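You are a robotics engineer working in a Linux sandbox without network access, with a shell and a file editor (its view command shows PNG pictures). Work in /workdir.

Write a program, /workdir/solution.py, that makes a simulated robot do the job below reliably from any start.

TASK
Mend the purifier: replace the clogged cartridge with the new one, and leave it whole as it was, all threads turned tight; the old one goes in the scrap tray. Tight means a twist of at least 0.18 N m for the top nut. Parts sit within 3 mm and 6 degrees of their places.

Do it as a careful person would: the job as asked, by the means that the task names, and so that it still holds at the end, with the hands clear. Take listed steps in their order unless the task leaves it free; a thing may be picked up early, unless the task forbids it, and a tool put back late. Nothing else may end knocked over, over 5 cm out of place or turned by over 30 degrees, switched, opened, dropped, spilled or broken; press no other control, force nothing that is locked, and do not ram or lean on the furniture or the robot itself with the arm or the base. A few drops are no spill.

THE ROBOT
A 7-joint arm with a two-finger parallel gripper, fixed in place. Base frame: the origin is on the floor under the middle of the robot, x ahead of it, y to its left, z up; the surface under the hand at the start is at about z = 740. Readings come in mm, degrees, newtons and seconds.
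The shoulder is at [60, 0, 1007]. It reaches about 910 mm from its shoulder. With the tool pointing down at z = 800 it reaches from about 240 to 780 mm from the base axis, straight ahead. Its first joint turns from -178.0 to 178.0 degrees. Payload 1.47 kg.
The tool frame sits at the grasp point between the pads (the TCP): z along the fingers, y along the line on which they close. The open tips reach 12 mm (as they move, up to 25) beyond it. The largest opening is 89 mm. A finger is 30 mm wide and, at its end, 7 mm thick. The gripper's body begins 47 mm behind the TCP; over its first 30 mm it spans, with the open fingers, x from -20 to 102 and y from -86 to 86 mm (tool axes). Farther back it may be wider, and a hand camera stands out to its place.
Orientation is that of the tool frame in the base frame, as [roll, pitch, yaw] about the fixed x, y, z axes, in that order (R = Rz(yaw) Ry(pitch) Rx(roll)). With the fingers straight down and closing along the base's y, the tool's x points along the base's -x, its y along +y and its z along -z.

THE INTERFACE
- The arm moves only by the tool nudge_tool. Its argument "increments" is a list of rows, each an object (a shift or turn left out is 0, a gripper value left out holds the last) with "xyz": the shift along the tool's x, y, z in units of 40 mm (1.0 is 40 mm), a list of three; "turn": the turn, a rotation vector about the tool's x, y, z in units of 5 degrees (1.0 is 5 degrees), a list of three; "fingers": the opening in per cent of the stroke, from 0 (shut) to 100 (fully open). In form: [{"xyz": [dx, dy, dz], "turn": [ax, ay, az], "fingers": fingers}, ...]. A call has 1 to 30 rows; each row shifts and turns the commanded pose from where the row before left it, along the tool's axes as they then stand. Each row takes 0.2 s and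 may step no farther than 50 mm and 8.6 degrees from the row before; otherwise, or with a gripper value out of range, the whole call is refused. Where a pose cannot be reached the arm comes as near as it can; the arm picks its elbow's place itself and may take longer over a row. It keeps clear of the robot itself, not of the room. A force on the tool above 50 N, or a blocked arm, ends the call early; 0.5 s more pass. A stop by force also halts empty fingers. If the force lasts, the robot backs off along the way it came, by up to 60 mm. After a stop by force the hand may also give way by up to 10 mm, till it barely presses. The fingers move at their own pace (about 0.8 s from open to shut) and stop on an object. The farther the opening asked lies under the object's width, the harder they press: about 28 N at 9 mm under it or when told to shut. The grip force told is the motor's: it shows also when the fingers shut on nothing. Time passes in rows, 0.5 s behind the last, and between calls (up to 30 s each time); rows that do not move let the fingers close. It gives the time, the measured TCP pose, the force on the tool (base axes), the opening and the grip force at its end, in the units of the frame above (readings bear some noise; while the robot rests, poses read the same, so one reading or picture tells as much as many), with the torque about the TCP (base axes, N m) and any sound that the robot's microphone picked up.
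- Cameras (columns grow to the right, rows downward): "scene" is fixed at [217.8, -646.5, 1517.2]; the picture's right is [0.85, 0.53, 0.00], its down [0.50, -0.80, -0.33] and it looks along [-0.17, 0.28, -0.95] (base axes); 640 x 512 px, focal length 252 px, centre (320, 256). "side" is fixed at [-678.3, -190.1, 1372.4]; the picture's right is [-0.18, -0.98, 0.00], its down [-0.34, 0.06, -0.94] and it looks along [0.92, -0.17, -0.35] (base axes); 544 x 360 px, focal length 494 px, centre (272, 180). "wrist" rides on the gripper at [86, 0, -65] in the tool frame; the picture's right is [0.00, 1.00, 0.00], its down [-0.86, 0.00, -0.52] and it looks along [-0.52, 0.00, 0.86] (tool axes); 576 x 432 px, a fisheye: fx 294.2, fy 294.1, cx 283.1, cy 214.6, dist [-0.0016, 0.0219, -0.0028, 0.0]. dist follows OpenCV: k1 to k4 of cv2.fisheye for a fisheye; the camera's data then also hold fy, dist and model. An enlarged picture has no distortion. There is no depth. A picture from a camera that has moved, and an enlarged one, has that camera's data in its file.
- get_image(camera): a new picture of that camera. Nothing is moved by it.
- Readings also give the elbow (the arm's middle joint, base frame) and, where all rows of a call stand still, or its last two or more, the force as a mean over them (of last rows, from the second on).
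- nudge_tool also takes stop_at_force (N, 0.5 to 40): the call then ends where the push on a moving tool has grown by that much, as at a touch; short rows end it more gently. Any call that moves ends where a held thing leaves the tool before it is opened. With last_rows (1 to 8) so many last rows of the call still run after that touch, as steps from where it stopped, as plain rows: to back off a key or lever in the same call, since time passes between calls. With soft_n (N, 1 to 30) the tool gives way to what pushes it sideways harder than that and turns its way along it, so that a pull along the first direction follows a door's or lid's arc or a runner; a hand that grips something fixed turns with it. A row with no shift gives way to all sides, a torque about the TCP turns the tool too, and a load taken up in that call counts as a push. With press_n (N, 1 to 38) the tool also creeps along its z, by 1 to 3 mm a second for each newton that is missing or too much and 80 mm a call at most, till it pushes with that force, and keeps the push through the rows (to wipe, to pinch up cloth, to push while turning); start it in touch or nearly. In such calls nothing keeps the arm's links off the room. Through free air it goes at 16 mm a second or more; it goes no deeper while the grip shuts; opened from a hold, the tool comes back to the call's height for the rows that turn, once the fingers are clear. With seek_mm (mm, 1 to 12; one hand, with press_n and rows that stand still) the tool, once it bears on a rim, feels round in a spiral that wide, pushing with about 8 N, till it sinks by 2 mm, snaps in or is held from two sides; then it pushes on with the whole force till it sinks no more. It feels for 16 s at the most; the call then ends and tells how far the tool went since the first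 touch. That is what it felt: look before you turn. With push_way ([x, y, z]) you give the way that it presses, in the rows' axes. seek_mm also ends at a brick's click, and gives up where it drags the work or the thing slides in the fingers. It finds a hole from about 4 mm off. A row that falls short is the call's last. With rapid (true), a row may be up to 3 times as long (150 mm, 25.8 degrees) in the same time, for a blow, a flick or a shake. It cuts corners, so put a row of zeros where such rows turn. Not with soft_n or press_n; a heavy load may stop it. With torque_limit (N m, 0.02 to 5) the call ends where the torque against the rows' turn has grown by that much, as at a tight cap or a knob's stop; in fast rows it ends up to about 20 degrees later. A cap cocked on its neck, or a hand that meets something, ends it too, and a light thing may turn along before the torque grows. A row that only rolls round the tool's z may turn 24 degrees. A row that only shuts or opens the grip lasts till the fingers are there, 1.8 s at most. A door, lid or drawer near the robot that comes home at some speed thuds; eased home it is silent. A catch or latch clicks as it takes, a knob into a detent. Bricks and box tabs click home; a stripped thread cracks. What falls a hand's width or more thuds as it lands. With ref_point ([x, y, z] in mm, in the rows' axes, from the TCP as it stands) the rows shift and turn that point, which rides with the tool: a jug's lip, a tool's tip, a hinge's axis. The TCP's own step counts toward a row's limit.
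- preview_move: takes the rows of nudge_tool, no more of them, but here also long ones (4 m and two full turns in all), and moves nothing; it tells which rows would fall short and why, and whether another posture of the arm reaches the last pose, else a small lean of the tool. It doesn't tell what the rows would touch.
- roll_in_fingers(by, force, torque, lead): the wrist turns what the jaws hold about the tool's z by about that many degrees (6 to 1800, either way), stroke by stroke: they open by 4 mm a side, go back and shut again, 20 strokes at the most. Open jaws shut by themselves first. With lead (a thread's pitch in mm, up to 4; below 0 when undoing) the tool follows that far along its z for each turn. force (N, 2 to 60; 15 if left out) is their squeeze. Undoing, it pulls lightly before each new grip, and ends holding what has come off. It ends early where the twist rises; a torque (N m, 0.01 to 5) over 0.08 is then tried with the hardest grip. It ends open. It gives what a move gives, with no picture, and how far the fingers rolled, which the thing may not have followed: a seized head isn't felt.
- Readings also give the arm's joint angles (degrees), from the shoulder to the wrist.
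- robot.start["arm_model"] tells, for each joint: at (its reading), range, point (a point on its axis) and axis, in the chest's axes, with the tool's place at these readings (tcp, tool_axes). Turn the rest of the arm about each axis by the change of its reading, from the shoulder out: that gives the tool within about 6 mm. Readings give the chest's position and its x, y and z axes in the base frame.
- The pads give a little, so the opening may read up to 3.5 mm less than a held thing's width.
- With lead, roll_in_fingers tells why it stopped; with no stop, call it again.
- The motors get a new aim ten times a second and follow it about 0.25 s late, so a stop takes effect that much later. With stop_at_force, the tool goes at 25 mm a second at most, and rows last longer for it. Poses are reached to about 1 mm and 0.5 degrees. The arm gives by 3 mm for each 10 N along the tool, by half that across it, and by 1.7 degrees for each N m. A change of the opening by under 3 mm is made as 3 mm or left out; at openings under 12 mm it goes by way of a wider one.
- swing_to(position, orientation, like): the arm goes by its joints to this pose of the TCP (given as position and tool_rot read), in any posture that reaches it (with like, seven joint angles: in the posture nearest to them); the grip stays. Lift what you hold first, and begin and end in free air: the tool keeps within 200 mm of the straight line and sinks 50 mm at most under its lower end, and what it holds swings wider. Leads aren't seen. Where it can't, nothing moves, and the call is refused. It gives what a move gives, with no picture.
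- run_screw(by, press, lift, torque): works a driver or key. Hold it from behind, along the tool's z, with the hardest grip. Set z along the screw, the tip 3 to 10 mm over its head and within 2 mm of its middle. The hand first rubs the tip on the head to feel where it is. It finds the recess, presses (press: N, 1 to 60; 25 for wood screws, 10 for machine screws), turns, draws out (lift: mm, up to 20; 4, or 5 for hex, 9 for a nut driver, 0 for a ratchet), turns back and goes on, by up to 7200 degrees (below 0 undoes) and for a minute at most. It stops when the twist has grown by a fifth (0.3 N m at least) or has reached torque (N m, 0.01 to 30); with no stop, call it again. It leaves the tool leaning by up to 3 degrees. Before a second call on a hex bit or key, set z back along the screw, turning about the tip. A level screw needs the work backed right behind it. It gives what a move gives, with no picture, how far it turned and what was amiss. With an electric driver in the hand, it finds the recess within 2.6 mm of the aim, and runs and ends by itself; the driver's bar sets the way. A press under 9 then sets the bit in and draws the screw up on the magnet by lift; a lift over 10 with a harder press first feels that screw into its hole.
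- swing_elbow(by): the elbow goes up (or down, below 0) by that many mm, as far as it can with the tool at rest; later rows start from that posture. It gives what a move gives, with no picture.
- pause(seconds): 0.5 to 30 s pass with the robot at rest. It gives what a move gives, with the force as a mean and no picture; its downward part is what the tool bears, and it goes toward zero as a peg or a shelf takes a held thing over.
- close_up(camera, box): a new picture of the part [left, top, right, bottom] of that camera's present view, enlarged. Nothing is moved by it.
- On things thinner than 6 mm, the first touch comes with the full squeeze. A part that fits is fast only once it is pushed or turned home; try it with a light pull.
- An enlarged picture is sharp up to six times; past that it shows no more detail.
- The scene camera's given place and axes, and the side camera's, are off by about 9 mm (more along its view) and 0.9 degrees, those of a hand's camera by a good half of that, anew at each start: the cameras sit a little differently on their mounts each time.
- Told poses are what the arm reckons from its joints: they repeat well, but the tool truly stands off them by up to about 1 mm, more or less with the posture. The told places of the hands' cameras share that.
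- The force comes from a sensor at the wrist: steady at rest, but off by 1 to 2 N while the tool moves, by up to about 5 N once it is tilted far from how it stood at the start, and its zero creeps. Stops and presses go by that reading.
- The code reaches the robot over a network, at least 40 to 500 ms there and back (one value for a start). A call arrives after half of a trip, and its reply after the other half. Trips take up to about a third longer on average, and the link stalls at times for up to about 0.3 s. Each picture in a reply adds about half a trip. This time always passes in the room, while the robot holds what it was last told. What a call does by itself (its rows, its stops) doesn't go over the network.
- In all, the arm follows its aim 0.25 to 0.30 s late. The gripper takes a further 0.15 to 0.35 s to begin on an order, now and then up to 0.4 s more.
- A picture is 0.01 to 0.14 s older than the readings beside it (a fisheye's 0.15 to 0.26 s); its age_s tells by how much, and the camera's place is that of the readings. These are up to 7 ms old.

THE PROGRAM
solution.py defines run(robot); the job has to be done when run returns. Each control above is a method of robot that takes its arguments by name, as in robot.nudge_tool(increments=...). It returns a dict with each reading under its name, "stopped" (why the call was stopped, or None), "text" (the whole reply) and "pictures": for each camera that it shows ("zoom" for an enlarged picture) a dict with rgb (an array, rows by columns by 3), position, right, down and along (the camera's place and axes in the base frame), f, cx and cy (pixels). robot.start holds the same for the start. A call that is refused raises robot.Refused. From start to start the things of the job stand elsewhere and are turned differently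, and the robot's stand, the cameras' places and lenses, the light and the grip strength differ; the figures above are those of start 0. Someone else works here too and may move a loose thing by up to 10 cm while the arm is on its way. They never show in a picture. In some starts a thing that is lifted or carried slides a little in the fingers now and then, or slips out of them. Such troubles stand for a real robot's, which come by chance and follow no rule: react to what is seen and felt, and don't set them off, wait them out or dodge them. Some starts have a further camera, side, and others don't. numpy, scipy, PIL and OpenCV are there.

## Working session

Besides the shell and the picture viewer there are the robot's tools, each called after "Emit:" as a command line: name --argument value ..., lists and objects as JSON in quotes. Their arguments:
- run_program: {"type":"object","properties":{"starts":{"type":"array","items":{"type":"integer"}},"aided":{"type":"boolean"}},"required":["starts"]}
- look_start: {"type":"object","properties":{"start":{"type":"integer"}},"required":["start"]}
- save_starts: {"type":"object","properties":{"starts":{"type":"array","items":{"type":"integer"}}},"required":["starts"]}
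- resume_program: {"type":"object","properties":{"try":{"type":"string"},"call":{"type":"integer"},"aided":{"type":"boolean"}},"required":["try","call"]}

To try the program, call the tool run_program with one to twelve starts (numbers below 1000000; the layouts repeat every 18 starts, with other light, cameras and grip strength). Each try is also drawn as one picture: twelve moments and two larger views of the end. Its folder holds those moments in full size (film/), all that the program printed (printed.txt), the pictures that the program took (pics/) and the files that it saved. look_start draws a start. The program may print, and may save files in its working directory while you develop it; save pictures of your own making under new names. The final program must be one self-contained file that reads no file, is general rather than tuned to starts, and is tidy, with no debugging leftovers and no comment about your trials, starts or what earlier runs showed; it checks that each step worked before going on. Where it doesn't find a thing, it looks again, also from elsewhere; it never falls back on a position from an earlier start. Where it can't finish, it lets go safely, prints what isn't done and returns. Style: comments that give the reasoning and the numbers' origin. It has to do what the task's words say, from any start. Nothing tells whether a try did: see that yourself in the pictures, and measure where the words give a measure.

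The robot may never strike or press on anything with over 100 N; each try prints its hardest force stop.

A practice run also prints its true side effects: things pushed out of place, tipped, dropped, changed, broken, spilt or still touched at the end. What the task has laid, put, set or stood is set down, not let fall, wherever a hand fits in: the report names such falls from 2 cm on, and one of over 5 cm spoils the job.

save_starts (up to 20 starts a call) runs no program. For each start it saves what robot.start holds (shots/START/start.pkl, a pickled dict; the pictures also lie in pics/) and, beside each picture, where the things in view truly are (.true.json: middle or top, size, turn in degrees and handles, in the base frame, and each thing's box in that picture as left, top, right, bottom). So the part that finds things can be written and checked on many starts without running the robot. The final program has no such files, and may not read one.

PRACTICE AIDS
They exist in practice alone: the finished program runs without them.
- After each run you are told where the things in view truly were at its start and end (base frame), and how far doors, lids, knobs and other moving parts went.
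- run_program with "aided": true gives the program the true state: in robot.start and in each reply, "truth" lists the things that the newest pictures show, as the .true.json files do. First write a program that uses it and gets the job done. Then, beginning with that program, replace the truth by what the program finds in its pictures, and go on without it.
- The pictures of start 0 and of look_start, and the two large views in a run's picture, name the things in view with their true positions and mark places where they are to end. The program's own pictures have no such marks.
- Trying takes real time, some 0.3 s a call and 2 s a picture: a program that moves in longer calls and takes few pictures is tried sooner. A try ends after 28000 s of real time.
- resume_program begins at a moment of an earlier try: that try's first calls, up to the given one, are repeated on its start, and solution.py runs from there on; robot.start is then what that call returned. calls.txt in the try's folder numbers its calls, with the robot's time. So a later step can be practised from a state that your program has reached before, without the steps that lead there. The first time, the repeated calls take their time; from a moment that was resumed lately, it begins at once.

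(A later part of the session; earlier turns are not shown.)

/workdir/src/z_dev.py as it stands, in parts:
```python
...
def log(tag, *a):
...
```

```bash
cd /workdir; cat > dev/lg.sh <<'E'
#!/bin/sh
# lg.sh run from to
awk -v a=$2 -v b=$3 '/^[0-9]+ /{n=$1} n>=a && n<=b' /workdir/runs/$1/log.txt | sed -E 's/: the force on the tool changed.*//; s/\.0([],])/\1/g; s/<shift//' | cut -c1-${4:-190}
E
chmod +x dev/lg.sh; for s in 2 3 4 5 6 7 8 9 10 11 13 15; do echo "== $s"; grep -E "^  (hold|seat)|^!!" runs/013_start$s/log.txt | cut -c1-150 | head -24; done
```

```text
== 2
  hold top nut: same d=[-1.2  0.1  1.4] tip=0.0 m=0.52 | moved d=[ 2.3  0.5 -0.9] tip=4.2 m=0.61
  hold housing: same d=[ 0.1 -0.1 -0.3] tip=0.0 m=0.99 | moved d=[ 0.1 -0.1 -0.3] tip=-0.0 m=0.99
  hold housing: same d=[0.  0.  0.4] tip=0.0 m=0.98 | moved d=[-0.4  0.   0.2] tip=-0.2 m=0.98
  hold pressure plate: same d=[-0.2  0.3  0.2] tip=0.0 m=0.97 | moved d=[-0.3  0.3  0.1] tip=-0.8 m=0.99
  hold pressure plate: same d=[ 0.1 -0.1  0.3] tip=0.0 m=0.96 | moved d=[-0.  -0.1  0.2] tip=-0.7 m=0.96
  hold clogged cartridge: same d=[-0.5  0.4 -0.6] tip=0.0 m=0.87 | moved d=[-0.6  0.4 -0.7] tip=-0.1 m=0.87
  hold clogged cartridge: same d=[-0.4  0.2 -0.4] tip=0.0 m=0.87 | moved d=[-0.4  0.2 -0.4] tip=-0.1 m=0.86
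  hold new cartridge: same d=[ 0.5  0.3 -0.6] tip=0.0 m=0.77 | moved d=[-0.6  0.3 -1.1] tip=-0.9 m=0.87
  seat new cartridge 0.85
  hold pressure plate: same d=[-0.6  0.8  0.6] tip=0.0 m=0.95 | moved d=[-0.8  0.8  0.5] tip=-0.8 m=0.96
  seat pressure plate 13.89
!! pressure plate: the pressure plate did not go down over the rod
  hold pressure plate: same d=[ 0.3 -0.5 -0.4] tip=0.0 m=0.97 | moved d=[ 0.2 -0.5 -0.5] tip=-0.6 m=0.97
  seat pressure plate -0.23
  hold housing: same d=[ 0.2 -0.2 -0.2] tip=0.0 m=0.96 | moved d=[-0.  -0.2 -0.3] tip=-0.1 m=0.96
  seat housing 0.69
  hold top nut: same d=[-0.5  0.3  0.1] tip=0.0 m=0.53 | moved d=[ 1.4  0.4 -1.2] tip=3.0 m=0.61
  seat top nut 0.60
!! The purifier is mended.
== 3
  hold top nut: same d=[-0.8 -0.3 -0.1] tip=0.0 m=0.51 | moved d=[ 0.2 -0.4 -0.7] tip=2.4 m=0.60
  hold housing: same d=[ 0.7 -0.1  0.4] tip=0.0 m=0.95 | moved d=[ 0.8 -0.1  0.4] tip=0.0 m=0.94
  hold housing: same d=[ 0.2  0.3 -0.3] tip=0.0 m=0.91 | moved d=[ 0.4  0.3 -0.2] tip=0.1 m=0.92
  hold pressure plate: same d=[-0.1 -0.3  0.3] tip=0.0 m=0.99 | moved d=[-0.3 -0.3  0.3] tip=-0.4 m=0.98
  hold pressure plate: same d=[-0.3 -0.4 -0.3] tip=0.0 m=0.90 | moved d=[-0.5 -0.4 -0.2] tip=-0.5 m=0.90
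  hold clogged cartridge: same d=[ 0.2  0.1 -0.2] tip=0.0 m=0.82 | moved d=[-0.7  0.1 -0.5] tip=-0.7 m=0.87
  hold clogged cartridge: same d=[ 0.3 -0.4  0. ] tip=0.0 m=0.79 | moved d=[-0.4 -0.4 -0.3] tip=-0.6 m=0.82
  hold new cartridge: same d=[ 1.  -0.2  0.1] tip=0.0 m=0.88 | moved d=[ 2.7 -0.2  1.4] tip=1.7 m=0.89
  seat new cartridge 1.01
  hold pressure plate: same d=[-0.2 -0.6  0.2] tip=0.0 m=1.00 | moved d=[-0.4 -0.7  0.2] tip=-0.4 m=1.00
  seat pressure plate -0.07
  hold housing: same d=[ 0.3 -0.4  0.3] tip=0.0 m=0.92 | moved d=[ 0.6 -0.4  0.5] tip=0.1 m=0.92
  seat housing -0.05
  hold top nut: same d=[-1.2 -0.   0.3] tip=0.0 m=0.52 | moved d=[ 0.3 -0.2 -0.6] tip=2.5 m=0.66
  seat top nut 0.65
!! The purifier is mended.
== 4
  hold top nut: same d=[ 0.1  0.6 -0.4] tip=0.0 m=0.48 | moved d=[ 1.8  0.7 -1.3] tip=4.0 m=0.52
  hold housing: same d=[-0.   1.  -0.2] tip=0.0 m=0.93 | moved d=[ 0.   1.  -0.1] tip=0.0 m=0.91
  hold housing: same d=[ 0.3 -0.3 -0.2] tip=0.0 m=0.96 | moved d=[ 0.3 -0.3 -0.2] tip=-0.0 m=0.96
  hold pressure plate: same d=[-0.6  0.8  0.4] tip=0.0 m=0.97 | moved d=[-0.7  0.8  0.3] tip=-0.6 m=0.97
  hold pressure plate: same d=[ 0.2 -0.1 -0. ] tip=0.0 m=0.94 | moved d=[ 0.1 -0.1 -0.1] tip=-0.5 m=0.95
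  hold clogged cartridge: same d=[-0.3  0.8 -0.8] tip=0.0 m=0.82 | moved d=[-1.3  0.8 -1.1] tip=-0.7 m=0.88
  hold clogged cartridge: same d=[ 0.3  0.4 -0.4] tip=0.0 m=0.76 | moved d=[-0.5  0.4 -0.6] tip=-0.6 m=0.81
  hold new cartridge: same d=[ 0.3  0.7 -0.6] tip=0.0 m=0.75 | moved d=[-0.8  0.7 -0.8] tip=-0.7 m=0.86
  seat new cartridge 0.45
  hold pressure plate: same d=[-0.7  0.4  0.3] tip=0.0 m=0.92 | moved d=[-0.9  0.4  0.3] tip=-0.6 m=0.93
  seat pressure plate -0.62
  hold housing: same d=[ 0.1  1.1 -0.5] tip=0.0 m=0.92 | moved d=[ 0.2  1.1 -0.5] tip=0.0 m=0.93
  seat housing 0.29
  hold top nut: same d=[-1.6  0.7  1.4] tip=0.0 m=0.54 | moved d=[ 2.4  0.8 -0.9] tip=4.0 m=0.60
  seat top nut 3.80
!! top nut: the top nut did not go down over the rod
  hold top nut: same d=[-1.7  0.5  0.9] tip=0.0 m=0.56 | moved d=[ 1.7  0.4 -1. ] tip=2.5 m=0.57
  seat top nut 3.90
!! top nut: the top nut did not go down over the rod
  hold top nut: same d=[-1.5  0.7  1.1] tip=0.0 m=0.55 | moved d=[ 2.5  0.6 -1.3] tip=3.7 m=0.55
  seat top nut 3.90
!! top nut: the top nut did not go down over the rod
  hold top nut: same d=[-1.3  0.6  0.7] tip=0.0 m=0.55 | moved d=[ 2.7  0.6 -1.7] tip=3.8 m=0.58
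  seat top nut 4.10
== 5
  hold top nut: same d=[-0.1 -0.3 -0.6] tip=0.0 m=0.49 | moved d=[ 1.7 -0.3 -1.8] tip=3.8 m=0.57
  hold housing: same d=[ 0.2 -1.2 -0.1] tip=0.0 m=0.85 | moved d=[ 0.4 -1.2 -0.1] tip=0.1 m=0.85
  hold housing: same d=[ 0.   0.4 -0.2] tip=0.0 m=0.96 | moved d=[-0.   0.4 -0.2] tip=-0.0 m=0.96
  hold pressure plate: same d=[-0.4 -0.9 -0.1] tip=0.0 m=0.96 | moved d=[-0.6 -0.9 -0. ] tip=-0.5 m=0.96
  hold pressure plate: same d=[-0.1 -0.2  0.1] tip=0.0 m=0.93 | moved d=[-0.2 -0.2  0. ] tip=-0.4 m=0.93
  hold clogged cartridge: same d=[ 0.1 -0.6 -0.2] tip=0.0 m=0.79 | moved d=[-0.8 -0.6 -0.4] tip=-0.5 m=0.82
  hold clogged cartridge: same d=[ 0.3  0.  -0.2] tip=0.0 m=0.80 | moved d=[-0.3  0.  -0.4] tip=-0.4 m=0.80
!! new cartridge: the new cartridge is not where it was
  hold new cartridge: same d=[-0.3 -0.4 -0.1] tip=0.0 m=0.71 | moved d=[-0.9 -0.4 -0.4] tip=-0.5 m=0.70
  seat new cartridge 0.26
!! pressure plate: it slipped out of the fingers
  hold pressure plate: same d=[-0.8 -0.8  0.3] tip=0.0 m=0.90 | moved d=[-1.  -0.8  0.4] tip=-0.6 m=0.90
  seat pressure plate -0.65
  hold housing: same d=[ 0.6 -1.  -0.4] tip=0.0 m=0.94 | moved d=[ 0.7 -1.  -0.4] tip=0.1 m=0.94
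  seat housing 0.38
  hold top nut: same d=[-0.3  0.2  1.1] tip=0.0 m=0.11 | moved d=[-8.  -0.8 13.1] tip=-34.8 m=0.63
  seat top nut 4.83
!! top nut: the top nut did not go down over the rod
  hold top nut: same d=[-2.8  0.2  0.8] tip=0.0 m=0.54 | moved d=[ -3.6   0.1 -10.7] tip=-31.1 m=0.39
  seat top nut 5.15
!! top nut: the top nut did not go down over the rod
  hold top nut: same d=[-2.6  0.1  0.6] tip=0.0 m=0.44 | moved d=[ -3.9   0.1 -10.5] tip=-31.2 m=0.39
  seat top nut 6.29
!! top nut: the top nut did not go down over the rod
== 6
  hold top nut: same d=[-1.6 -0.7  0.1] tip=0.0 m=0.51 | moved d=[-0.5 -0.7 -0.6] tip=2.7 m=0.57
!! housing: it slipped out of the fingers
  hold housing: same d=[-0.4 -0.5 -0.9] tip=0.0 m=0.42 | moved d=[-7.  -0.7 12.3] tip=0.3 m=0.94
!! housing: it slipped out of the fingers
!! Not done: the housing was not found
== 7
  hold top nut: same d=[-0.1 -0.1 -1.2] tip=0.0 m=0.35 | moved d=[-1.   0.5 -0.9] tip=2.5 m=0.58
  hold housing: same d=[ 0.3  0.3 -0.1] tip=0.0 m=0.93 | moved d=[ 0.3  0.3 -0.2] tip=-0.0 m=0.93
  hold housing: same d=[ 0.4  0.1 -0.1] tip=0.0 m=0.89 | moved d=[ 0.1  0.  -0.3] tip=-0.2 m=0.89
  hold pressure plate: same d=[0.2 0.7 0.3] tip=0.0 m=0.95 | moved d=[-0.   0.7  0.4] tip=-0.5 m=0.95
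  hold pressure plate: same d=[-0.2  0.3  0.2] tip=0.0 m=0.94 | moved d=[-0.3  0.3  0.1] tip=-0.6 m=0.94
  hold clogged cartridge: same d=[ 0.8  0.8 -0.1] tip=0.0 m=0.83 | moved d=[-0.   0.8 -0.3] tip=-0.6 m=0.89
  hold clogged cartridge: same d=[-0.6 -0.4 -0.4] tip=0.0 m=0.77 | moved d=[-1.2 -0.4 -0.6] tip=-0.5 m=0.85
  hold new cartridge: same d=[ 0.3  0.8 -0.6] tip=0.0 m=0.66 | moved d=[-0.8  0.9 -1.1] tip=-0.9 m=0.79
  seat new cartridge 0.71
  hold pressure plate: same d=[-0.   0.9  0.1] tip=0.0 m=0.97 | moved d=[-0.3  0.9  0.2] tip=-0.5 m=0.97
  seat pressure plate -0.14
  hold housing: same d=[-0.1  1.3 -0.3] tip=0.0 m=0.94 | moved d=[-11.    1.3 -10.4] tip=-7.7 m=0.71
  seat housing 0.19
  hold top nut: same d=[ 2.1  0.4 -1.7] tip=0.0 m=0.23 | moved d=[1.2 0.6 2.5] tip=2.2 m=0.59
  seat top nut 1.32
!! The purifier is mended.
== 8
  hold top nut: same d=[ 3.9 -0.4 -4. ] tip=0.0 m=0.23 | moved d=[ 1.4 -0.1 -5.5] tip=18.6 m=0.73
!! top nut: the top nut did not come down on its place
!! top nut: it slipped out of the fingers
  hold top nut: same d=[ 2.  -0.5 -2.4] tip=0.0 m=0.30 | moved d=[-7.5  0.   7.6] tip=-35.5 m=0.67
  hold housing: same d=[ 0.3 -0.1  0. ] tip=0.0 m=0.96 | moved d=[ 0.4 -0.1  0.1] tip=0.0 m=0.96
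  hold housing: same d=[ 0.2  0.1 -0.4] tip=0.0 m=0.95 | moved d=[ 0.2  0.1 -0.4] tip=-0.0 m=0.95
  hold pressure plate: same d=[-0.1 -0.   0.6] tip=0.0 m=1.00 | moved d=[-0.2 -0.   0.5] tip=-0.5 m=1.00
  hold pressure plate: same d=[ 0.6  0.7 -0.5] tip=0.0 m=0.93 | moved d=[ 0.5  0.7 -0.5] tip=-0.4 m=0.93
  hold clogged cartridge: same d=[ 0.6  0.2 -0.9] tip=0.0 m=0.82 | moved d=[-0.2  0.2 -1.2] tip=-0.6 m=0.87
  hold clogged cartridge: same d=[ 0.4 -0.7  0.3] tip=0.0 m=0.80 | moved d=[-0.4 -0.6  0. ] tip=-0.6 m=0.85
  hold new cartridge: same d=[ 0.4  0.6 -0.7] tip=0.0 m=0.83 | moved d=[-0.2  0.6 -1. ] tip=-0.5 m=0.88
  seat new cartridge 1.01
  hold pressure plate: same d=[-0.1  0.3 -0.1] tip=0.0 m=1.00 | moved d=[-0.2  0.3 -0.2] tip=-0.6 m=1.00
  seat pressure plate -0.03
  hold housing: same d=[ 0.   0.  -0.5] tip=0.0 m=0.99 | moved d=[-0.   0.  -0.6] tip=-0.0 m=0.99
  seat housing 0.47
  hold top nut: same d=[-0.7 -0.1  1.8] tip=0.0 m=0.53 | moved d=[-9.5 -0.1  3.9] tip=-36.3 m=0.68
  seat top nut 4.20
!! top nut: the top nut did not go down over the rod
  hold top nut: same d=[-0.2  0.2 -0.4] tip=0.0 m=0.71 | moved d=[-0.2  0.  -0.5] tip=-0.7 m=0.73
  seat top nut 1.66
!! Not done: the fingers did not close on the top nut
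== 9
  hold top nut: same d=[ 0.2 -0.8  0. ] tip=0.0 m=0.55 | moved d=[-1.9 -0.3  1.7] tip=-2.5 m=0.57
  hold housing: same d=[-0.5 -0.8  0.1] tip=0.0 m=0.96 | moved d=[ 0.1 -0.7  0.4] tip=0.3 m=0.96
  hold housing: same d=[ 0.4  0.3 -0.4] tip=0.0 m=0.98 | moved d=[ 0.6  0.3 -0.3] tip=0.1 m=0.97
  hold pressure plate: same d=[-0.4 -0.8  0.5] tip=0.0 m=1.00 | moved d=[-0.6 -0.8  0.5] tip=-0.4 m=1.00
  hold pressure plate: same d=[-0.4 -0.  -0.6] tip=0.0 m=0.98 | moved d=[-0.5 -0.  -0.6] tip=-0.4 m=0.97
  hold clogged cartridge: same d=[ 0.2 -0.7 -0.2] tip=0.0 m=0.83 | moved d=[-0.5 -0.7 -0.4] tip=-0.4 m=0.83
  hold clogged cartridge: same d=[ 0.6 -0.2  0. ] tip=0.0 m=0.82 | moved d=[-0.  -0.2 -0.2] tip=-0.5 m=0.86
  hold new cartridge: same d=[-0.2 -0.9 -0.6] tip=0.0 m=0.80 | moved d=[-0.8 -0.9 -0.8] tip=-0.4 m=0.82
  seat new cartridge 0.49
!! pressure plate: the pressure plate is not where it was
  hold pressure plate: same d=[-0.8 -0.6  0.1] tip=0.0 m=0.98 | moved d=[-0.9 -0.6  0.1] tip=-0.6 m=0.99
  seat pressure plate -0.52
  hold housing: same d=[-0.1 -0.5  0.3] tip=0.0 m=1.00 | moved d=[ 0.3 -0.5  0.5] tip=0.2 m=0.99
  seat housing -0.21
  hold top nut: same d=[ 0.4  0.  -1.5] tip=0.0 m=0.30 | moved d=[-0.  -0.9 -1.2] tip=4.3 m=0.62
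  seat top nut 5.19
!! top nut: the top nut did not go down over the rod
  hold top nut: same d=[ 0.1 -0.1  0.2] tip=0.0 m=0.64 | moved d=[-0.1 -0.   0.3] tip=-0.2 m=0.64
  seat top nut 5.38
!! top nut: the top nut did not go down over the rod
  hold top nut: same d=[ 0.3 -0.4  0.3] tip=0.0 m=0.61 | moved d=[ 0.1 -0.4  0.4] tip=-0.2 m=0.59
  seat top nut 4.79
!! top nut: the top nut did not go down over the rod
  hold top nut: same d=[ 0.2 -0.3  0.4] tip=0.0 m=0.56 | moved d=[-0.  -0.3  0.4] tip=-0.6 m=0.60
== 10
!! Not done: the fingers did not close on the top nut
== 11
  hold top nut: same d=[-1.2 -0.4  1. ] tip=0.0 m=0.60 | moved d=[ 2.6 -0.5 -1.4] tip=2.9 m=0.64
  hold housing: same d=[ 0.1 -1.  -0.3] tip=0.0 m=0.96 | moved d=[ 0.3 -1.  -0.2] tip=0.1 m=0.97
  hold housing: same d=[-0.  -0.1 -0.1] tip=0.0 m=0.97 | moved d=[-0.2 -0.1 -0.2] tip=-0.1 m=0.97
  hold pressure plate: same d=[-0.4 -0.6  0.4] tip=0.0 m=1.00 | moved d=[-0.5 -0.6  0.3] tip=-0.5 m=0.99
  hold pressure plate: same d=[ 0.1  0.  -0.2] tip=0.0 m=0.92 | moved d=[-0.2  0.1 -0. ] tip=-0.6 m=0.93
  hold clogged cartridge: same d=[ 0.3 -0.7 -0.6] tip=0.0 m=0.84 | moved d=[-0.7 -0.7 -0.8] tip=-0.6 m=0.88
  hold clogged cartridge: same d=[0.3 0.3 0.1] tip=0.0 m=0.81 | moved d=[-0.7  0.3 -0.2] tip=-0.7 m=0.87
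  hold new cartridge: same d=[ 0.8 -0.2 -0. ] tip=0.0 m=0.80 | moved d=[-0.2 -0.2 -0.4] tip=-0.7 m=0.88
  seat new cartridge 0.54
  hold pressure plate: same d=[-0.4 -0.4  0.4] tip=0.0 m=0.97 | moved d=[-0.5 -0.4  0.3] tip=-0.5 m=0.97
  seat pressure plate -0.40
  hold housing: same d=[ 0.4 -0.5  0.4] tip=0.0 m=0.99 | moved d=[ 0.5 -0.5  0.4] tip=0.0 m=0.99
  seat housing 6.46
!! housing: the housing did not go down over the rod
  hold housing: same d=[-1.9  0.2  1.9] tip=0.0 m=0.69 | moved d=[-2.5  0.3  5.4] tip=0.8 m=1.00
  seat housing 0.12
  hold top nut: same d=[ 0.7  0.4 -1. ] tip=0.0 m=0.31 | moved d=[-0.4 -1.  -1.3] tip=3.7 m=0.63
  seat top nut 4.95
!! top nut: the top nut did not go down over the rod
  hold top nut: same d=[ 0.1  0.2 -0.3] tip=0.0 m=0.62 | moved d=[ 0.3  0.2 -0.3] tip=0.0 m=0.59
  seat top nut 5.07
!! top nut: the top nut did not go down over the rod
  hold top nut: same d=[ 0.1  0.1 -0.6] tip=0.0 m=0.64 | moved d=[-2.4  0.3  1.1] tip=-4.3 m=0.61
  seat top nut 4.96
== 13
!! Not done: the nut does not come off
== 15
  hold top nut: same d=[-0.3 -0.   0.3] tip=0.0 m=0.55 | moved d=[ 3.8 -0.1 -2.2] tip=3.8 m=0.64
!! housing: it slipped out of the fingers
  hold housing: same d=[ 0.1 -0.3 -0.1] tip=0.0 m=0.97 | moved d=[ 0.3 -0.3 -0. ] tip=0.1 m=0.97
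  hold housing: same d=[ 0.1  0.1 -0.2] tip=0.0 m=0.99 | moved d=[-0.   0.1 -0.3] tip=-0.1 m=0.99
  hold pressure plate: same d=[-0.3 -0.4  0.4] tip=0.0 m=1.00 | moved d=[-0.4 -0.4  0.3] tip=-0.6 m=1.00
  hold pressure plate: same d=[ 0.2  0.2 -0.7] tip=0.0 m=0.97 | moved d=[ 0.   0.2 -0.7] tip=-0.7 m=0.97
  hold clogged cartridge: same d=[-0.1  0.3 -0.4] tip=0.0 m=0.82 | moved d=[-1.2  0.2 -0.7] tip=-0.8 m=0.89
  hold clogged cartridge: same d=[-4.4  0.5  3.4] tip=0.0 m=0.68 | moved d=[-3.6  0.5  4.4] tip=1.1 m=0.92
  hold new cartridge: same d=[ 0.  -0.4 -0.8] tip=0.0 m=0.79 | moved d=[-0.7 -0.4 -1. ] tip=-0.5 m=0.86
  seat new cartridge 0.66
  hold pressure plate: same d=[-0.1 -0.   0.2] tip=0.0 m=0.98 | moved d=[-0.2 -0.   0.1] tip=-0.6 m=0.98
  seat pressure plate -0.12
  hold housing: same d=[ 0.4  0.1 -0.2] tip=0.0 m=0.98 | moved d=[ 0.3  0.1 -0.2] tip=-0.0 m=0.98
  seat housing 0.35
  hold top nut: same d=[-1.2 -0.6 -0.3] tip=0.0 m=0.51 | moved d=[ 0.1 -0.6 -1.1] tip=2.4 m=0.58
  seat top nut 3.90
!! top nut: the top nut did not go down over the rod
  hold top nut: same d=[-1.  -0.  -0.3] tip=0.0 m=0.49 | moved d=[ 0.6  0.  -1.3] tip=3.0 m=0.55
  seat top nut 4.10
!! top nut: the top nut did not go down over the rod
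  hold top nut: same d=[-1.1 -0.1 -0.2] tip=0.0 m=0.51 | moved d=[-0.1  0.  -0.8] tip=2.5 m=0.56
  seat top nut 3.80
!! top nut: the top nut did not go down over the rod
  hold top nut: same d=[-1.  -0.3 -0.9] tip=0.0 m=0.49 | moved d=[ 0.7 -0.3 -2. ] tip=3.3 m=0.59
```

```bash
cd /workdir; echo 6; dev/lg.sh 013_start6 57 84 210; echo; echo 10; dev/lg.sh 013_start10 40 49;  echo; echo 13; dev/lg.sh 013_start13 11 22;  dev/lg.sh 013_start13 38 56 130
```

```text
6
57 t=137.6 swing p=[394, -535, 999.7] F=[0.8, 0.3, -0.1] w=52.1  
58 t=138.8 swing p=[393.9, -535.2, 999.7] F=[0.9, 0.4, 0] w=52.1  
59 t=140.5 move<travel<take p=[395.2, -535.2, 957.1] F=[0.8, 0.3, 0.1] w=56.1  
60 close_up zoom<take new c [126, -536, 778]; press [395, -536, 866]; filte [395, -536, 836]; top n [394, -395, 750]; clogg [395, -536, 818]; scrap [600, -331, 744]; leafl [615, -745, 873]; scrap [600, -331, 75
  find [ 395.2 -534.9  771.6] 0.82
61 t=142.6 move<settle<take p=[394.9, -534.7, 941.7] F=[1, 0.3, 0] w=56.1  
62 t=145.8 feel<take p=[395.3, -534.4, 911.3] F=[1, 0.5, 0.1] w=56.1  
63 t=148.0 close<grip<take p=[395.3, -534.6, 911.6] F=[0.8, 0.5, 0.1] w=38.9  
64 t=150.7 feel<lift<take p=[395.6, -534.6, 920.3] F=[1, 0.3, -1.3] w=38.9  
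65 t=152.1 move<lift<take p=[395, -534.6, 993.6] F=[0.9, 0.4, -0.1] w=0.0 stopped in row 4: the held thing left the tool; the commanded pose is now the measured one 
!! housing: it slipped out of the fingers
66 t=154.1 open p=[395.1, -534.7, 993.2] F=[0.9, 0.5, 0] w=88.4  
67 t=155.8 move<travel<take p=[395, -534.9, 957.2] F=[1.1, 0.6, 0.2] w=56.4  
68 close_up zoom<take new c [126, -536, 778]; press [395, -536, 866]; filte [394, -535, 836]; top n [394, -395, 750]; clogg [395, -536, 818]; scrap [600, -331, 744]; leafl [615, -745, 873]; scrap [600, -331, 75
  find [ 395.2 -533.9  771.7] 0.84
69 t=157.9 move<settle<take p=[395, -534.1, 941.7] F=[0.9, 0.4, 0.2] w=56.4  
70 t=161.2 feel<take p=[395.4, -533.7, 911] F=[1.1, 0.3, 0.1] w=56.4  
71 t=163.4 close<grip<take p=[395.2, -533.9, 911.3] F=[0.9, 0.3, 0.1] w=38.9  
72 t=166.0 feel<lift<take p=[395.6, -534.2, 920.8] F=[0.9, 0.1, -1.1] w=38.3  
73 t=168.6 move<lift<take p=[395.3, -534, 1059] F=[1.1, 0.5, -1.2] w=38.3  
74 close_up zoom<check_hold<lift<take new c [126, -536, 778]; press [395, -536, 866]; filte [395, -535, 970]; top n [394, -395, 750]; clogg [395, -536, 818]; scrap [600, -331, 744]; leafl [615, -745, 873]; scra
  hold housing: same d=[-0.4 -0.5 -0.9] tip=0.0 m=0.42 | moved d=[-7.  -0.7 12.3] tip=0.3 m=0.94
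75 t=170.6 move<lift<take p=[395.6, -534.3, 1071.7] F=[0.9, 0.4, -1.3] w=38.3  
76 t=172.3 move<travel<carry<put_aside p=[292, -456.4, 1075.1] F=[1, 0.4, -0.3] w=23.1 stopped in row 5: the held thing left the tool; the commanded pose is now the measured one 
!! housing: it slipped out of the fingers
77 t=174.3 open p=[291.6, -456.4, 1075.3] F=[0.9, 0.5, 0.2] w=87.5  
78 t=176.4 move<travel<look_down<search<locate p=[373.3, -498.4, 999] F=[1.1, 0.4, 0.1] w=87.5  
79 get_image wide<look_down<search<locate<take new c [126, -536, 778]; press [395, -536, 866]; filte [198, -315, 804] T180; top n [394, -395, 750]; clogg [395, -536, 818]; scrap [600, -331, 744]; scrap [600, -3
  find None
80 t=179.4 move<travel<look_down<search<locate p=[373.3, -498.4, 1170.3] F=[1.1, 0.5, 0.2] w=87.5  
81 get_image wide<look_down<search<locate<take new c [126, -536, 778]; press [395, -536, 866]; filte [198, -315, 804] T180; top n [394, -395, 750]; clogg [395, -536, 818]; scrap [600, -331, 744]
  find None
82 t=182.5 move<travel<look_down<search<locate p=[314, -405.3, 1169.5] F=[0.9, 0.5, 0] w=87.5  
83 get_image wide<look_down<search<locate<take new c [126, -536, 778]; press [395, -536, 866]; filte [198, -315, 804] T180; top n [394, -395, 750]; clogg [395, -536, 818]; scrap [600, -331, 744]
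  find None
84 t=186.1 move<travel<look_down<search<locate p=[76.7, -477.7, 1169.7] F=[1.2, 0.5, -0.1] w=87.5  

10
40 t=91.3 stroke<unscrew p=[659, 99.7, 933.2] F=[4.3, -2.9, -1.7] w=34.8  
41 t=93.0 feel<comes_off<unscrew p=[659, 99.7, 933.2] F=[2.2, -2.1, 0.1] w=34.8 stopped in row 5
42 t=97.0 regrip<unscrew p=[657.2, 102.8, 933.2] F=[0, 0.1, 0] w=46.0  
43 t=98.6 close<grip<regrip<unscrew p=[658.9, 101.1, 934] F=[5.2, -2.6, 0.3] w=34.8  
44 t=102.2 stroke<unscrew p=[658.8, 100.1, 934.7] F=[4.9, -4, -0.6] w=34.8  
45 t=104.3 feel<comes_off<unscrew p=[656.9, 104.2, 939.4] F=[0.3, 0.1, 0] w=34.8  
46 t=105.5 move<comes_off<unscrew p=[657, 104.2, 937.6] F=[-0.4, 0, 3.5] w=34.8  
47 t=109.5 regrip<unscrew p=[658.9, 100.1, 930.1] F=[0.1, -0.5, 0.3] w=45.2  
48 t=111.0 close<grip<regrip<unscrew p=[658.7, 100.6, 930.1] F=[0.1, 0.5, 0.6] w=7.6  
49 t=112.6 open<grip<regrip<unscrew p=[658.7, 100.5, 930.1] F=[0, 0.2, 0.2] w=51.1  
!! Not done: the fingers did not close on the top nut

13
11 close_up zoom<confirm<survey new c [204, -651, 778]; press [465, -536, 866]; filte [465, -536, 836]; top n [465, -536, 910]; clogg [465, -536, 818]; scrap [670, -331, 744]; leafl [590, -8
  calibrate [ 463.8 -537.3  739.3] 0.74 [2.33, 4.72, -4.39, -0.29, -0.55, -0.07]
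  find_tray [ 667.1 -334.1  743.3]
  find [ 201.9 -652.2  738.7] 0.82
12 t=18.5 move<unscrew p=[463.7, -537.4, 937.5] F=[0.1, 0, 0] w=68.0  
13 t=19.8 move<settle<unscrew p=[464, -536.9, 926] F=[0.2, -0.3, -0.2] w=68.0  
14 t=21.9 close<grip<unscrew p=[464.1, -536.6, 926.1] F=[0.4, 0.7, 0] w=35.6  
15 t=25.6 stroke<unscrew p=[464.3, -536, 927.1] F=[0.2, 3.1, -1.3] w=35.6  
16 t=27.1 feel<comes_off<unscrew p=[464.3, -536.1, 927.1] F=[0.6, 1.2, -1.6] w=35.6 stopped in row 4
17 t=31.2 regrip<unscrew p=[463.6, -538.2, 926.1] F=[0.3, -0.4, -0.5] w=45.5  
18 t=33.0 close<grip<regrip<unscrew p=[464.6, -536.7, 926.8] F=[-0.2, 2.5, 0.6] w=35.6  
19 t=36.8 stroke<unscrew p=[464.4, -536.9, 927.8] F=[0, 4, -0.8] w=35.6  
20 t=38.5 feel<comes_off<unscrew p=[464.4, -536.9, 927.8] F=[0.4, 2.1, 0] w=35.6 stopped in row 5
21 t=42.7 regrip<unscrew p=[463.1, -539.6, 928.4] F=[0.4, 0, -0.7] w=45.2  
22 t=44.0 close<grip<regrip<unscrew p=[464.9, -536.8, 928.5] F=[-0.4, 4.6, 1.1] w=35.6  
38 t=88.9 close<grip<regrip<unscrew p=[464.9, -537.1, 932.5] F=[0.7, 3.8, 0.5] w=35.3  
39 t=92.6 stroke<unscrew p=[464.6, -537, 933.4] F=[0.8, 3.4, 0] w=35.3  
40 t=94.3 feel<comes_off<unscrew p=[464.7, -537, 933.4] F=[1.1, 2.6, -1.1] w=35.3 stopped in row 5
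41 t=98.2 regrip<unscrew p=[462.6, -538.9, 933.3] F=[1.1, -0.1, -0.3] w=45.2  
42 t=100.1 close<grip<regrip<unscrew p=[464, -536.6, 933.7] F=[0.6, 4.4, 0.8] w=35.3  
43 t=103.8 stroke<unscrew p=[464.5, -536.6, 934.1] F=[2.4, 3.9, -0.6] w=35.3  
44 t=105.9 feel<comes_off<unscrew p=[462.4, -539.1, 939.9] F=[0.4, -0.1, -0.6] w=35.3  
45 t=107.3 move<comes_off<unscrew p=[463.1, -539.5, 937.2] F=[0.4, 0.5, 4] w=35.3  
46 t=111.8 regrip<unscrew p=[463.7, -536.8, 929.7] F=[0.3, 0.1, -0.1] w=45.2  
47 t=113.9 close<grip<regrip<unscrew p=[463.5, -537, 929.7] F=[1, 1.8, -0.3] w=35.3  
48 t=117.7 stroke<unscrew p=[463.7, -535.9, 930.7] F=[2, 2.2, -0.7] w=35.3  
49 t=119.2 feel<comes_off<unscrew p=[464.7, -535, 932.7] F=[1.3, 3.9, -1] w=34.7 stopped in row 4
50 t=120.5 move<comes_off<unscrew p=[464.7, -535, 932.7] F=[1.4, 4.5, 1.3] w=34.7  
51 t=125.2 regrip<unscrew p=[462.9, -539.5, 931.9] F=[0.5, -0.5, -0.3] w=46.1  
52 t=127.1 close<grip<regrip<unscrew p=[464.1, -536.5, 931.8] F=[0.6, 3.6, 0.9] w=34.7  
53 t=130.8 stroke<unscrew p=[459.9, -540.1, 932] F=[-2.5, 0.4, -0.3] w=35.3  
54 t=133.0 feel<comes_off<unscrew p=[462.5, -539, 938.3] F=[0.6, -0.3, -0.7] w=35.3  
55 t=134.3 move<comes_off<unscrew p=[462.6, -538.9, 935.5] F=[0.6, 0.4, 3.4] w=35.3  
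56 t=138.4 regrip<unscrew p=[463.6, -537.7, 930.1] F=[1.1, -0.4, 0.3] w=45.2  
```

```bash
cd /workdir; echo 5; dev/lg.sh 013_start5 112 118 ; dev/lg.sh 013_start5 136 146; dev/lg.sh 013_start5 183 199;  echo; echo 8; dev/lg.sh 013_start8 42 104 170
```

```text
5
112 t=223.5 move<travel<look_down<search<locate p=[674.7, -313.1, 1001.2] F=[0, 0.2, -0.5] w=65.9  
113 get_image wide<look_down<search<locate<take new c [713, -331, 778]; press [559, -220, 750]; filte [519, -60, 804]; top n [538, 80, 750]; clogg [658, 290, 782]; scrap [658, 290, 744]
  find [ 713.2 -331.7  741. ] 0.50
114 t=225.9 move<travel<take p=[712.7, -331.7, 866.7] F=[0.1, 0.1, -0.8] w=65.9  
115 close_up zoom<take new c [693, -235, 778]; press [559, -220, 750]; filte [519, -60, 804]; top n [538, 80, 750]; clogg [658, 290, 782]; scrap [658, 290, 744]
  find None
!! new cartridge: the new cartridge is not where it was
116 t=227.9 open p=[712.6, -331.8, 866.9] F=[-0.1, 0, -0.7] w=87.8  
117 t=230.0 move<travel<look_down<search<locate p=[675.8, -313.2, 999.9] F=[-0.1, 0.3, -0.8] w=87.8  
118 get_image wide<look_down<search<locate<take new c [693, -235, 778]; press [559, -220, 750]; filte [519, -60, 804]; top n [538, 80, 750]; clogg [658, 290, 782]; scrap [658, 290, 744]
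  find [ 694.7 -234.7  740.2] 0.69
136 close_up zoom<take new c [658, -1, 818]; press [559, -220, 750]; filte [519, -60, 804]; top n [538, 80, 750]; clogg [658, 290, 782]; scrap [658, 290, 744]
  find [ 559.4 -220.8  740.8] 0.89
137 t=268.1 move<settle<take p=[559.6, -221, 805.4] F=[-0.3, 0.4, -0.6] w=42.5  
138 t=270.9 feel<take p=[559.6, -221.2, 775.8] F=[-0.3, 0.3, -0.6] w=42.5  
139 t=272.9 close<grip<take p=[559.5, -221.2, 775.9] F=[-0.2, 0.4, -0.8] w=25.9  
140 t=275.4 feel<lift<take p=[559.6, -221, 785] F=[-0.4, 0.3, -0.7] w=25.9  
141 t=277.0 move<travel<carry<thread_on p=[559.3, -220.9, 952.4] F=[-0.4, 0.5, -0.3] w=0.0 stopped in row 4: the held thing left the tool; the commanded pose is now the measured one 
!! pressure plate: it slipped out of the fingers
142 t=278.9 open p=[559.2, -220.6, 952.6] F=[-0.2, 0.5, -0.2] w=88.6  
143 t=280.6 move<travel<look_down<search<locate p=[521.5, -203.8, 1000.4] F=[-0.4, 0.4, -0.5] w=88.6  
144 get_image wide<look_down<search<locate<take new c [658, -1, 818]; press [557, -219, 750]; filte [519, -60, 804]; top n [538, 80, 750]; clogg [658, 290, 782]; scrap [658, 290, 744]
  find [ 558.  -219.1  739.3] 0.72
145 t=283.3 move<travel<take p=[557.6, -219.1, 819.9] F=[-0.2, 0.2, -0.7] w=42.5  
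146 close_up zoom<take new c [658, -1, 818]; press [557, -219, 750]; filte [519, -60, 804]; top n [538, 80, 750]; clogg [658, 290, 782]; scrap [658, 290, 744]
  find [ 557.7 -219.8  740.7] 0.89
183 close_up zoom<take new c [659, -1, 818]; filte [658, 0, 836]; top n [538, 80, 750]; clogg [658, 290, 782]; scrap [658, 290, 744]; scrap [658, 290, 752]; leafl [990, 86, 873]
  find [538.3  80.3 739.4] 0.62
184 t=353.7 move<settle<take p=[537.9, 79.6, 797.1] F=[-0.2, 0, -0.3] w=51.1  
185 t=355.0 move<settle<take p=[538.2, 80.3, 797.2] F=[0, 0, -0.4] w=51.1  
186 t=358.2 feel<take p=[539.1, 80.8, 766.6] F=[-0.2, 0, -0.6] w=51.1  
187 t=359.7 close<grip<take p=[539.1, 80.8, 766.6] F=[-0.2, 0.2, -0.4] w=35.3  
188 t=362.3 feel<lift<take p=[538.9, 80.5, 777] F=[0, 0.5, -0.5] w=34.9  
189 t=365.0 move<travel<carry<thread_on p=[585.1, 0.2, 947.6] F=[-0.1, 0.1, -0.7] w=34.9  
190 close_up zoom<thread_on new c [659, -1, 818]; press [658, 0, 866]; filte [658, 0, 836]; top n [583, 1, 919]; clogg [658, 290, 782]; scrap [658, 290, 744]; scrap [658, 290, 752]; leafl [9
  find [659.2  -1.2 740.8] 0.77
191 close_up zoom<check_hold<thread_on new c [659, -1, 818]; filte [658, 0, 836]; top n [583, 1, 919]; clogg [658, 290, 782]; scrap [658, 290, 744]; scrap [658, 290, 752]; leafl [990, 86, 87
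  hold top nut: same d=[-0.3  0.2  1.1] tip=0.0 m=0.11 | moved d=[-8.  -0.8 13.1] tip=-34.8 m=0.63
192 t=368.0 move<thread_on p=[643, -1.3, 954.7] F=[-0.4, 0.2, -0.8] w=34.9  
193 t=370.5 roll<thread_on p=[642.9, -1.6, 954.4] F=[-0.3, 0, -0.8] w=34.9  
194 t=371.9 move<settle<thread_on p=[631, 5.5, 945.3] F=[0, 0, -0.9] w=34.9  
195 t=373.2 move<settle<thread_on p=[629.8, 5, 945.5] F=[-0.1, 0.1, -0.9] w=34.9  
196 t=374.5 move<settle<thread_on p=[630.8, 4.6, 945.2] F=[0, 0.2, -0.9] w=34.9  
197 t=375.8 move<settle<thread_on p=[630.1, 4.7, 945.5] F=[-0.1, 0.3, -0.8] w=34.9  
198 t=377.7 feel<thread_on p=[629.7, 4.5, 940.4] F=[-1, 0.5, 0] w=34.9 stopped in row 6
  seat top nut 4.83
!! top nut: the top nut did not go down over the rod
199 t=383.0 move<travel<carry<thread_on p=[569.4, -0.8, 959.1] F=[-0.5, 0.4, -1.2] w=34.9  

8
42 t=106.2 feel<comes_off<unscrew p=[607, -248.8, 933.1] F=[2.1, 1.5, -1] w=35.6 stopped in row 5
43 t=110.5 regrip<unscrew p=[607, -250.7, 932.7] F=[0, 0.2, 0.7] w=45.6  
44 t=112.7 close<grip<regrip<unscrew p=[606.6, -250.2, 933.3] F=[-0.6, 2.6, 0.9] w=35.6  
45 t=116.7 stroke<unscrew p=[607.3, -248.8, 933.9] F=[1.6, 3, -0.5] w=35.6  
46 t=118.4 feel<comes_off<unscrew p=[607.3, -248.8, 933.9] F=[-0.7, 2.9, 0.2] w=35.6 stopped in row 4
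47 t=122.8 regrip<unscrew p=[606.1, -252.2, 932.9] F=[-0.7, 0.2, 0] w=45.6  
48 t=125.0 close<grip<regrip<unscrew p=[606.8, -250.1, 933.3] F=[-1.2, 2.6, 1.1] w=35.6  
49 t=128.9 stroke<unscrew p=[606.3, -252.3, 936.9] F=[0.9, -0.5, 3.8] w=35.2  
50 t=131.3 feel<comes_off<unscrew p=[606.5, -251.6, 939.5] F=[-0.2, -0.2, 0.1] w=35.2  
51 t=132.9 move<comes_off<unscrew p=[606.6, -251.9, 937.6] F=[-0.1, 0.2, 0.1] w=35.2  
52 t=137.4 regrip<unscrew p=[607.4, -249.5, 933.1] F=[-0.1, 0.1, 0.3] w=45.2  
53 t=139.8 close<grip<regrip<unscrew p=[607, -249.9, 933] F=[0, 0.1, 0.5] w=36.0  
54 t=143.7 stroke<unscrew p=[604.7, -251, 932.9] F=[-3.7, 0.3, -1.7] w=35.2  
55 t=146.1 feel<comes_off<unscrew p=[607.2, -249.5, 939.9] F=[-0.2, 0.1, -0.2] w=35.2  
56 t=147.7 move<comes_off<unscrew p=[607.3, -249.7, 936.3] F=[-1, 0.5, 4.5] w=35.2  
57 t=152.7 regrip<unscrew p=[607.1, -249.6, 929.6] F=[-0.3, 0.4, 0.2] w=45.2  
58 t=154.2 close<grip<regrip<unscrew p=[607.2, -249.5, 929.5] F=[-0.2, 0.2, 0.1] w=34.4  
59 t=158.2 stroke<unscrew p=[606.8, -249, 931.5] F=[-0.2, 0, 0.1] w=34.4  
60 t=160.6 feel<comes_off<unscrew p=[606.7, -248.9, 936] F=[-0.1, 0.1, 0] w=34.4  
61 t=162.1 move<unscrew p=[606.7, -249.6, 939.8] F=[-0.1, 0.1, -0.1] w=34.4  
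62 t=164.9 roll<unscrew p=[607.2, -249.3, 940.3] F=[0.1, 0.2, 0] w=34.4  
63 t=167.5 move<travel<carry<put_aside p=[534, -94.3, 943.8] F=[-0.3, 0.2, 0.1] w=34.4  
64 get_image wide<put_aside new c [503, -534, 778]; press [604, -248, 866]; filte [604, -248, 836]; top n [532, -94, 934] T17; clogg [604, -248, 818]; scrap [608, 40, 744
65 t=170.9 move<travel<carry<set_down<put_aside p=[606.8, -109.3, 792.3] F=[0, 0.2, -0.1] w=34.4  
66 close_up zoom<check_hold<set_down<put_aside new c [503, -534, 778]; press [604, -248, 866]; filte [604, -248, 836]; top n [605, -109, 783] T17; clogg [604, -248, 818];
  hold top nut: same d=[ 3.9 -0.4 -4. ] tip=0.0 m=0.23 | moved d=[ 1.4 -0.1 -5.5] tip=18.6 m=0.73
67 t=173.6 move<set_down<put_aside p=[611.1, -110.4, 768.5] F=[-0.2, 0.8, 0.8] w=34.4  
68 t=175.1 feel<set_down<put_aside p=[611.1, -110.4, 768.2] F=[-0.6, 0.8, 1.1] w=34.4 stopped in row 3
!! top nut: the top nut did not come down on its place
69 t=178.2 move<travel<carry<put_aside p=[537.2, -95.3, 937.9] F=[-0.2, 0.8, 0.5] w=34.4  
70 get_image wide<put_aside new c [503, -534, 778]; press [604, -248, 866]; filte [604, -248, 836]; top n [533, -94, 929] T1; clogg [604, -248, 818]; scrap [608, 40, 744]
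71 t=181.6 move<travel<carry<put_aside p=[408.3, -230, 937.5] F=[-0.2, 0.7, 0.8] w=34.4  
72 get_image wide<put_aside new c [503, -534, 778]; press [604, -248, 866]; filte [604, -248, 836]; top n [404, -227, 929] T2; clogg [604, -248, 818]; scrap [608, 40, 744
73 t=184.7 move<travel<carry<put_aside p=[458.6, -111.1, 937.7] F=[-0.3, 0.9, 0.7] w=34.4  
74 get_image wide<put_aside new c [503, -534, 778]; press [604, -248, 866]; filte [604, -248, 836]; top n [454, -109, 930] T2; clogg [604, -248, 818]; scrap [608, 40, 744
75 t=188.2 move<travel<carry<put_aside p=[413.3, -303.6, 938.6] F=[-0.4, 0.7, 1] w=34.4  
76 get_image wide<put_aside new c [503, -534, 778]; press [604, -248, 866]; filte [604, -248, 836]; top n [410, -300, 931] T1; clogg [604, -248, 818]; scrap [608, 40, 744
77 t=192.0 move<travel<carry<put_aside p=[476.4, -58.9, 937.2] F=[-0.1, 0.7, 0.7] w=34.4  
78 get_image wide<put_aside new c [503, -534, 778]; press [604, -248, 866]; filte [604, -248, 836]; top n [472, -58, 929] T1; clogg [604, -248, 818]; scrap [608, 40, 744]
79 t=195.4 move<travel<carry<put_aside p=[352.2, -244.5, 937.1] F=[-0.5, 0.7, 1] w=34.4  
80 get_image wide<put_aside new c [503, -534, 778]; press [604, -248, 866]; filte [604, -248, 836]; top n [349, -241, 929] T2; clogg [604, -248, 818]; scrap [608, 40, 744
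81 t=198.3 move<travel<carry<put_aside p=[358.7, -317.8, 938.2] F=[-0.6, 0.6, 1.1] w=34.4  
82 get_image wide<put_aside new c [503, -534, 778]; press [604, -248, 866]; filte [604, -248, 836]; top n [355, -314, 930] T2; clogg [604, -248, 818]; scrap [608, 40, 744
83 t=202.3 move<travel<carry<put_aside p=[456.7, -8.1, 937] F=[-0.3, 0.8, 0.9] w=34.4  
84 get_image wide<put_aside new c [503, -534, 778]; press [604, -248, 866]; filte [604, -248, 836]; top n [456, -8, 928]; clogg [604, -248, 818]; scrap [608, 40, 744]; sc
85 t=206.4 move<travel<carry<put_aside p=[303.7, -295.9, 937.9] F=[-0.5, 0.5, 0.8] w=34.4  
86 get_image wide<put_aside new c [503, -534, 778]; press [604, -248, 866]; filte [604, -248, 836]; top n [303, -295, 929]; clogg [604, -248, 818]; scrap [608, 40, 744]
87 t=209.3 move<travel<carry<put_aside p=[343.2, -373.1, 937.2] F=[-0.6, 0.6, 1] w=34.4  
88 get_image wide<put_aside new c [503, -534, 778]; press [604, -248, 866]; filte [604, -248, 836]; top n [343, -372, 929]; clogg [604, -248, 818]; scrap [608, 40, 744]
89 t=212.2 move<travel<carry<put_aside p=[408.9, -168.4, 951.4] F=[-0.3, 0.8, 1.1] w=0.0 stopped in row 6: the held thing left the tool; the commanded pose is now the mea
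!! top nut: it slipped out of the fingers
90 t=214.8 open p=[408.8, -168.8, 951.4] F=[-0.3, 0.7, 0.9] w=88.8  
91 t=217.8 move<travel<look_down<search<locate p=[566, -100.5, 999.6] F=[0.1, -0.7, -0.6] w=88.8  
92 get_image wide<look_down<search<locate<take new c [503, -534, 778]; press [604, -248, 866]; filte [604, -248, 836]; top n [496, -273, 750] T180; clogg [604, -248, 818]
  find None
93 t=220.9 move<travel<look_down<search<locate p=[565.6, -102, 1170] F=[0, -0.7, -0.8] w=88.8  
94 get_image wide<look_down<search<locate<take new c [503, -534, 778]; press [604, -248, 866]; filte [604, -248, 836]; top n [496, -273, 750] T180; clogg [604, -248, 818]
  find [ 496.4 -271.2  739.4] 0.82
95 t=225.6 move<travel<take p=[496.5, -269.7, 810.1] F=[-0.2, 0.2, 0.4] w=51.6  
96 close_up zoom<take new c [503, -534, 778]; press [604, -248, 866]; filte [604, -248, 836]; top n [496, -273, 750] T180; clogg [604, -248, 818]; scrap [608, 40, 744]; s
  find [ 495.9 -273.1  736.7] 0.63
97 t=227.9 move<settle<take p=[495.8, -272.7, 796.2] F=[0.1, 0, 0.2] w=51.6  
98 t=230.9 feel<take p=[496, -273, 766.2] F=[-0.3, 0.3, 0.6] w=51.6  
99 t=232.6 close<grip<take p=[496.1, -273, 766.3] F=[-0.2, 0.3, 0.4] w=36.0  
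100 t=235.4 feel<lift<take p=[496.4, -273.6, 775.9] F=[-0.2, 0.2, 0] w=36.0  
101 t=238.8 move<travel<carry<put_aside p=[533.9, -94.6, 947.5] F=[0, 0.1, 0.1] w=36.0  
102 get_image wide<put_aside new c [503, -534, 778]; press [604, -248, 866]; filte [604, -248, 836]; top n [534, -95, 927] T179; clogg [604, -248, 818]; scrap [608, 40, 7
103 t=242.3 move<travel<carry<set_down<put_aside p=[607.5, -108.9, 796.6] F=[-0.1, -0.1, 0.3] w=36.0  
104 close_up zoom<check_hold<set_down<put_aside new c [503, -534, 778]; press [604, -248, 866]; filte [604, -248, 836]; top n [608, -109, 776] T179; clogg [604, -248, 818
  hold top nut: same d=[ 2.  -0.5 -2.4] tip=0.0 m=0.30 | moved d=[-7.5  0.   7.6] tip=-35.5 m=0.67
```

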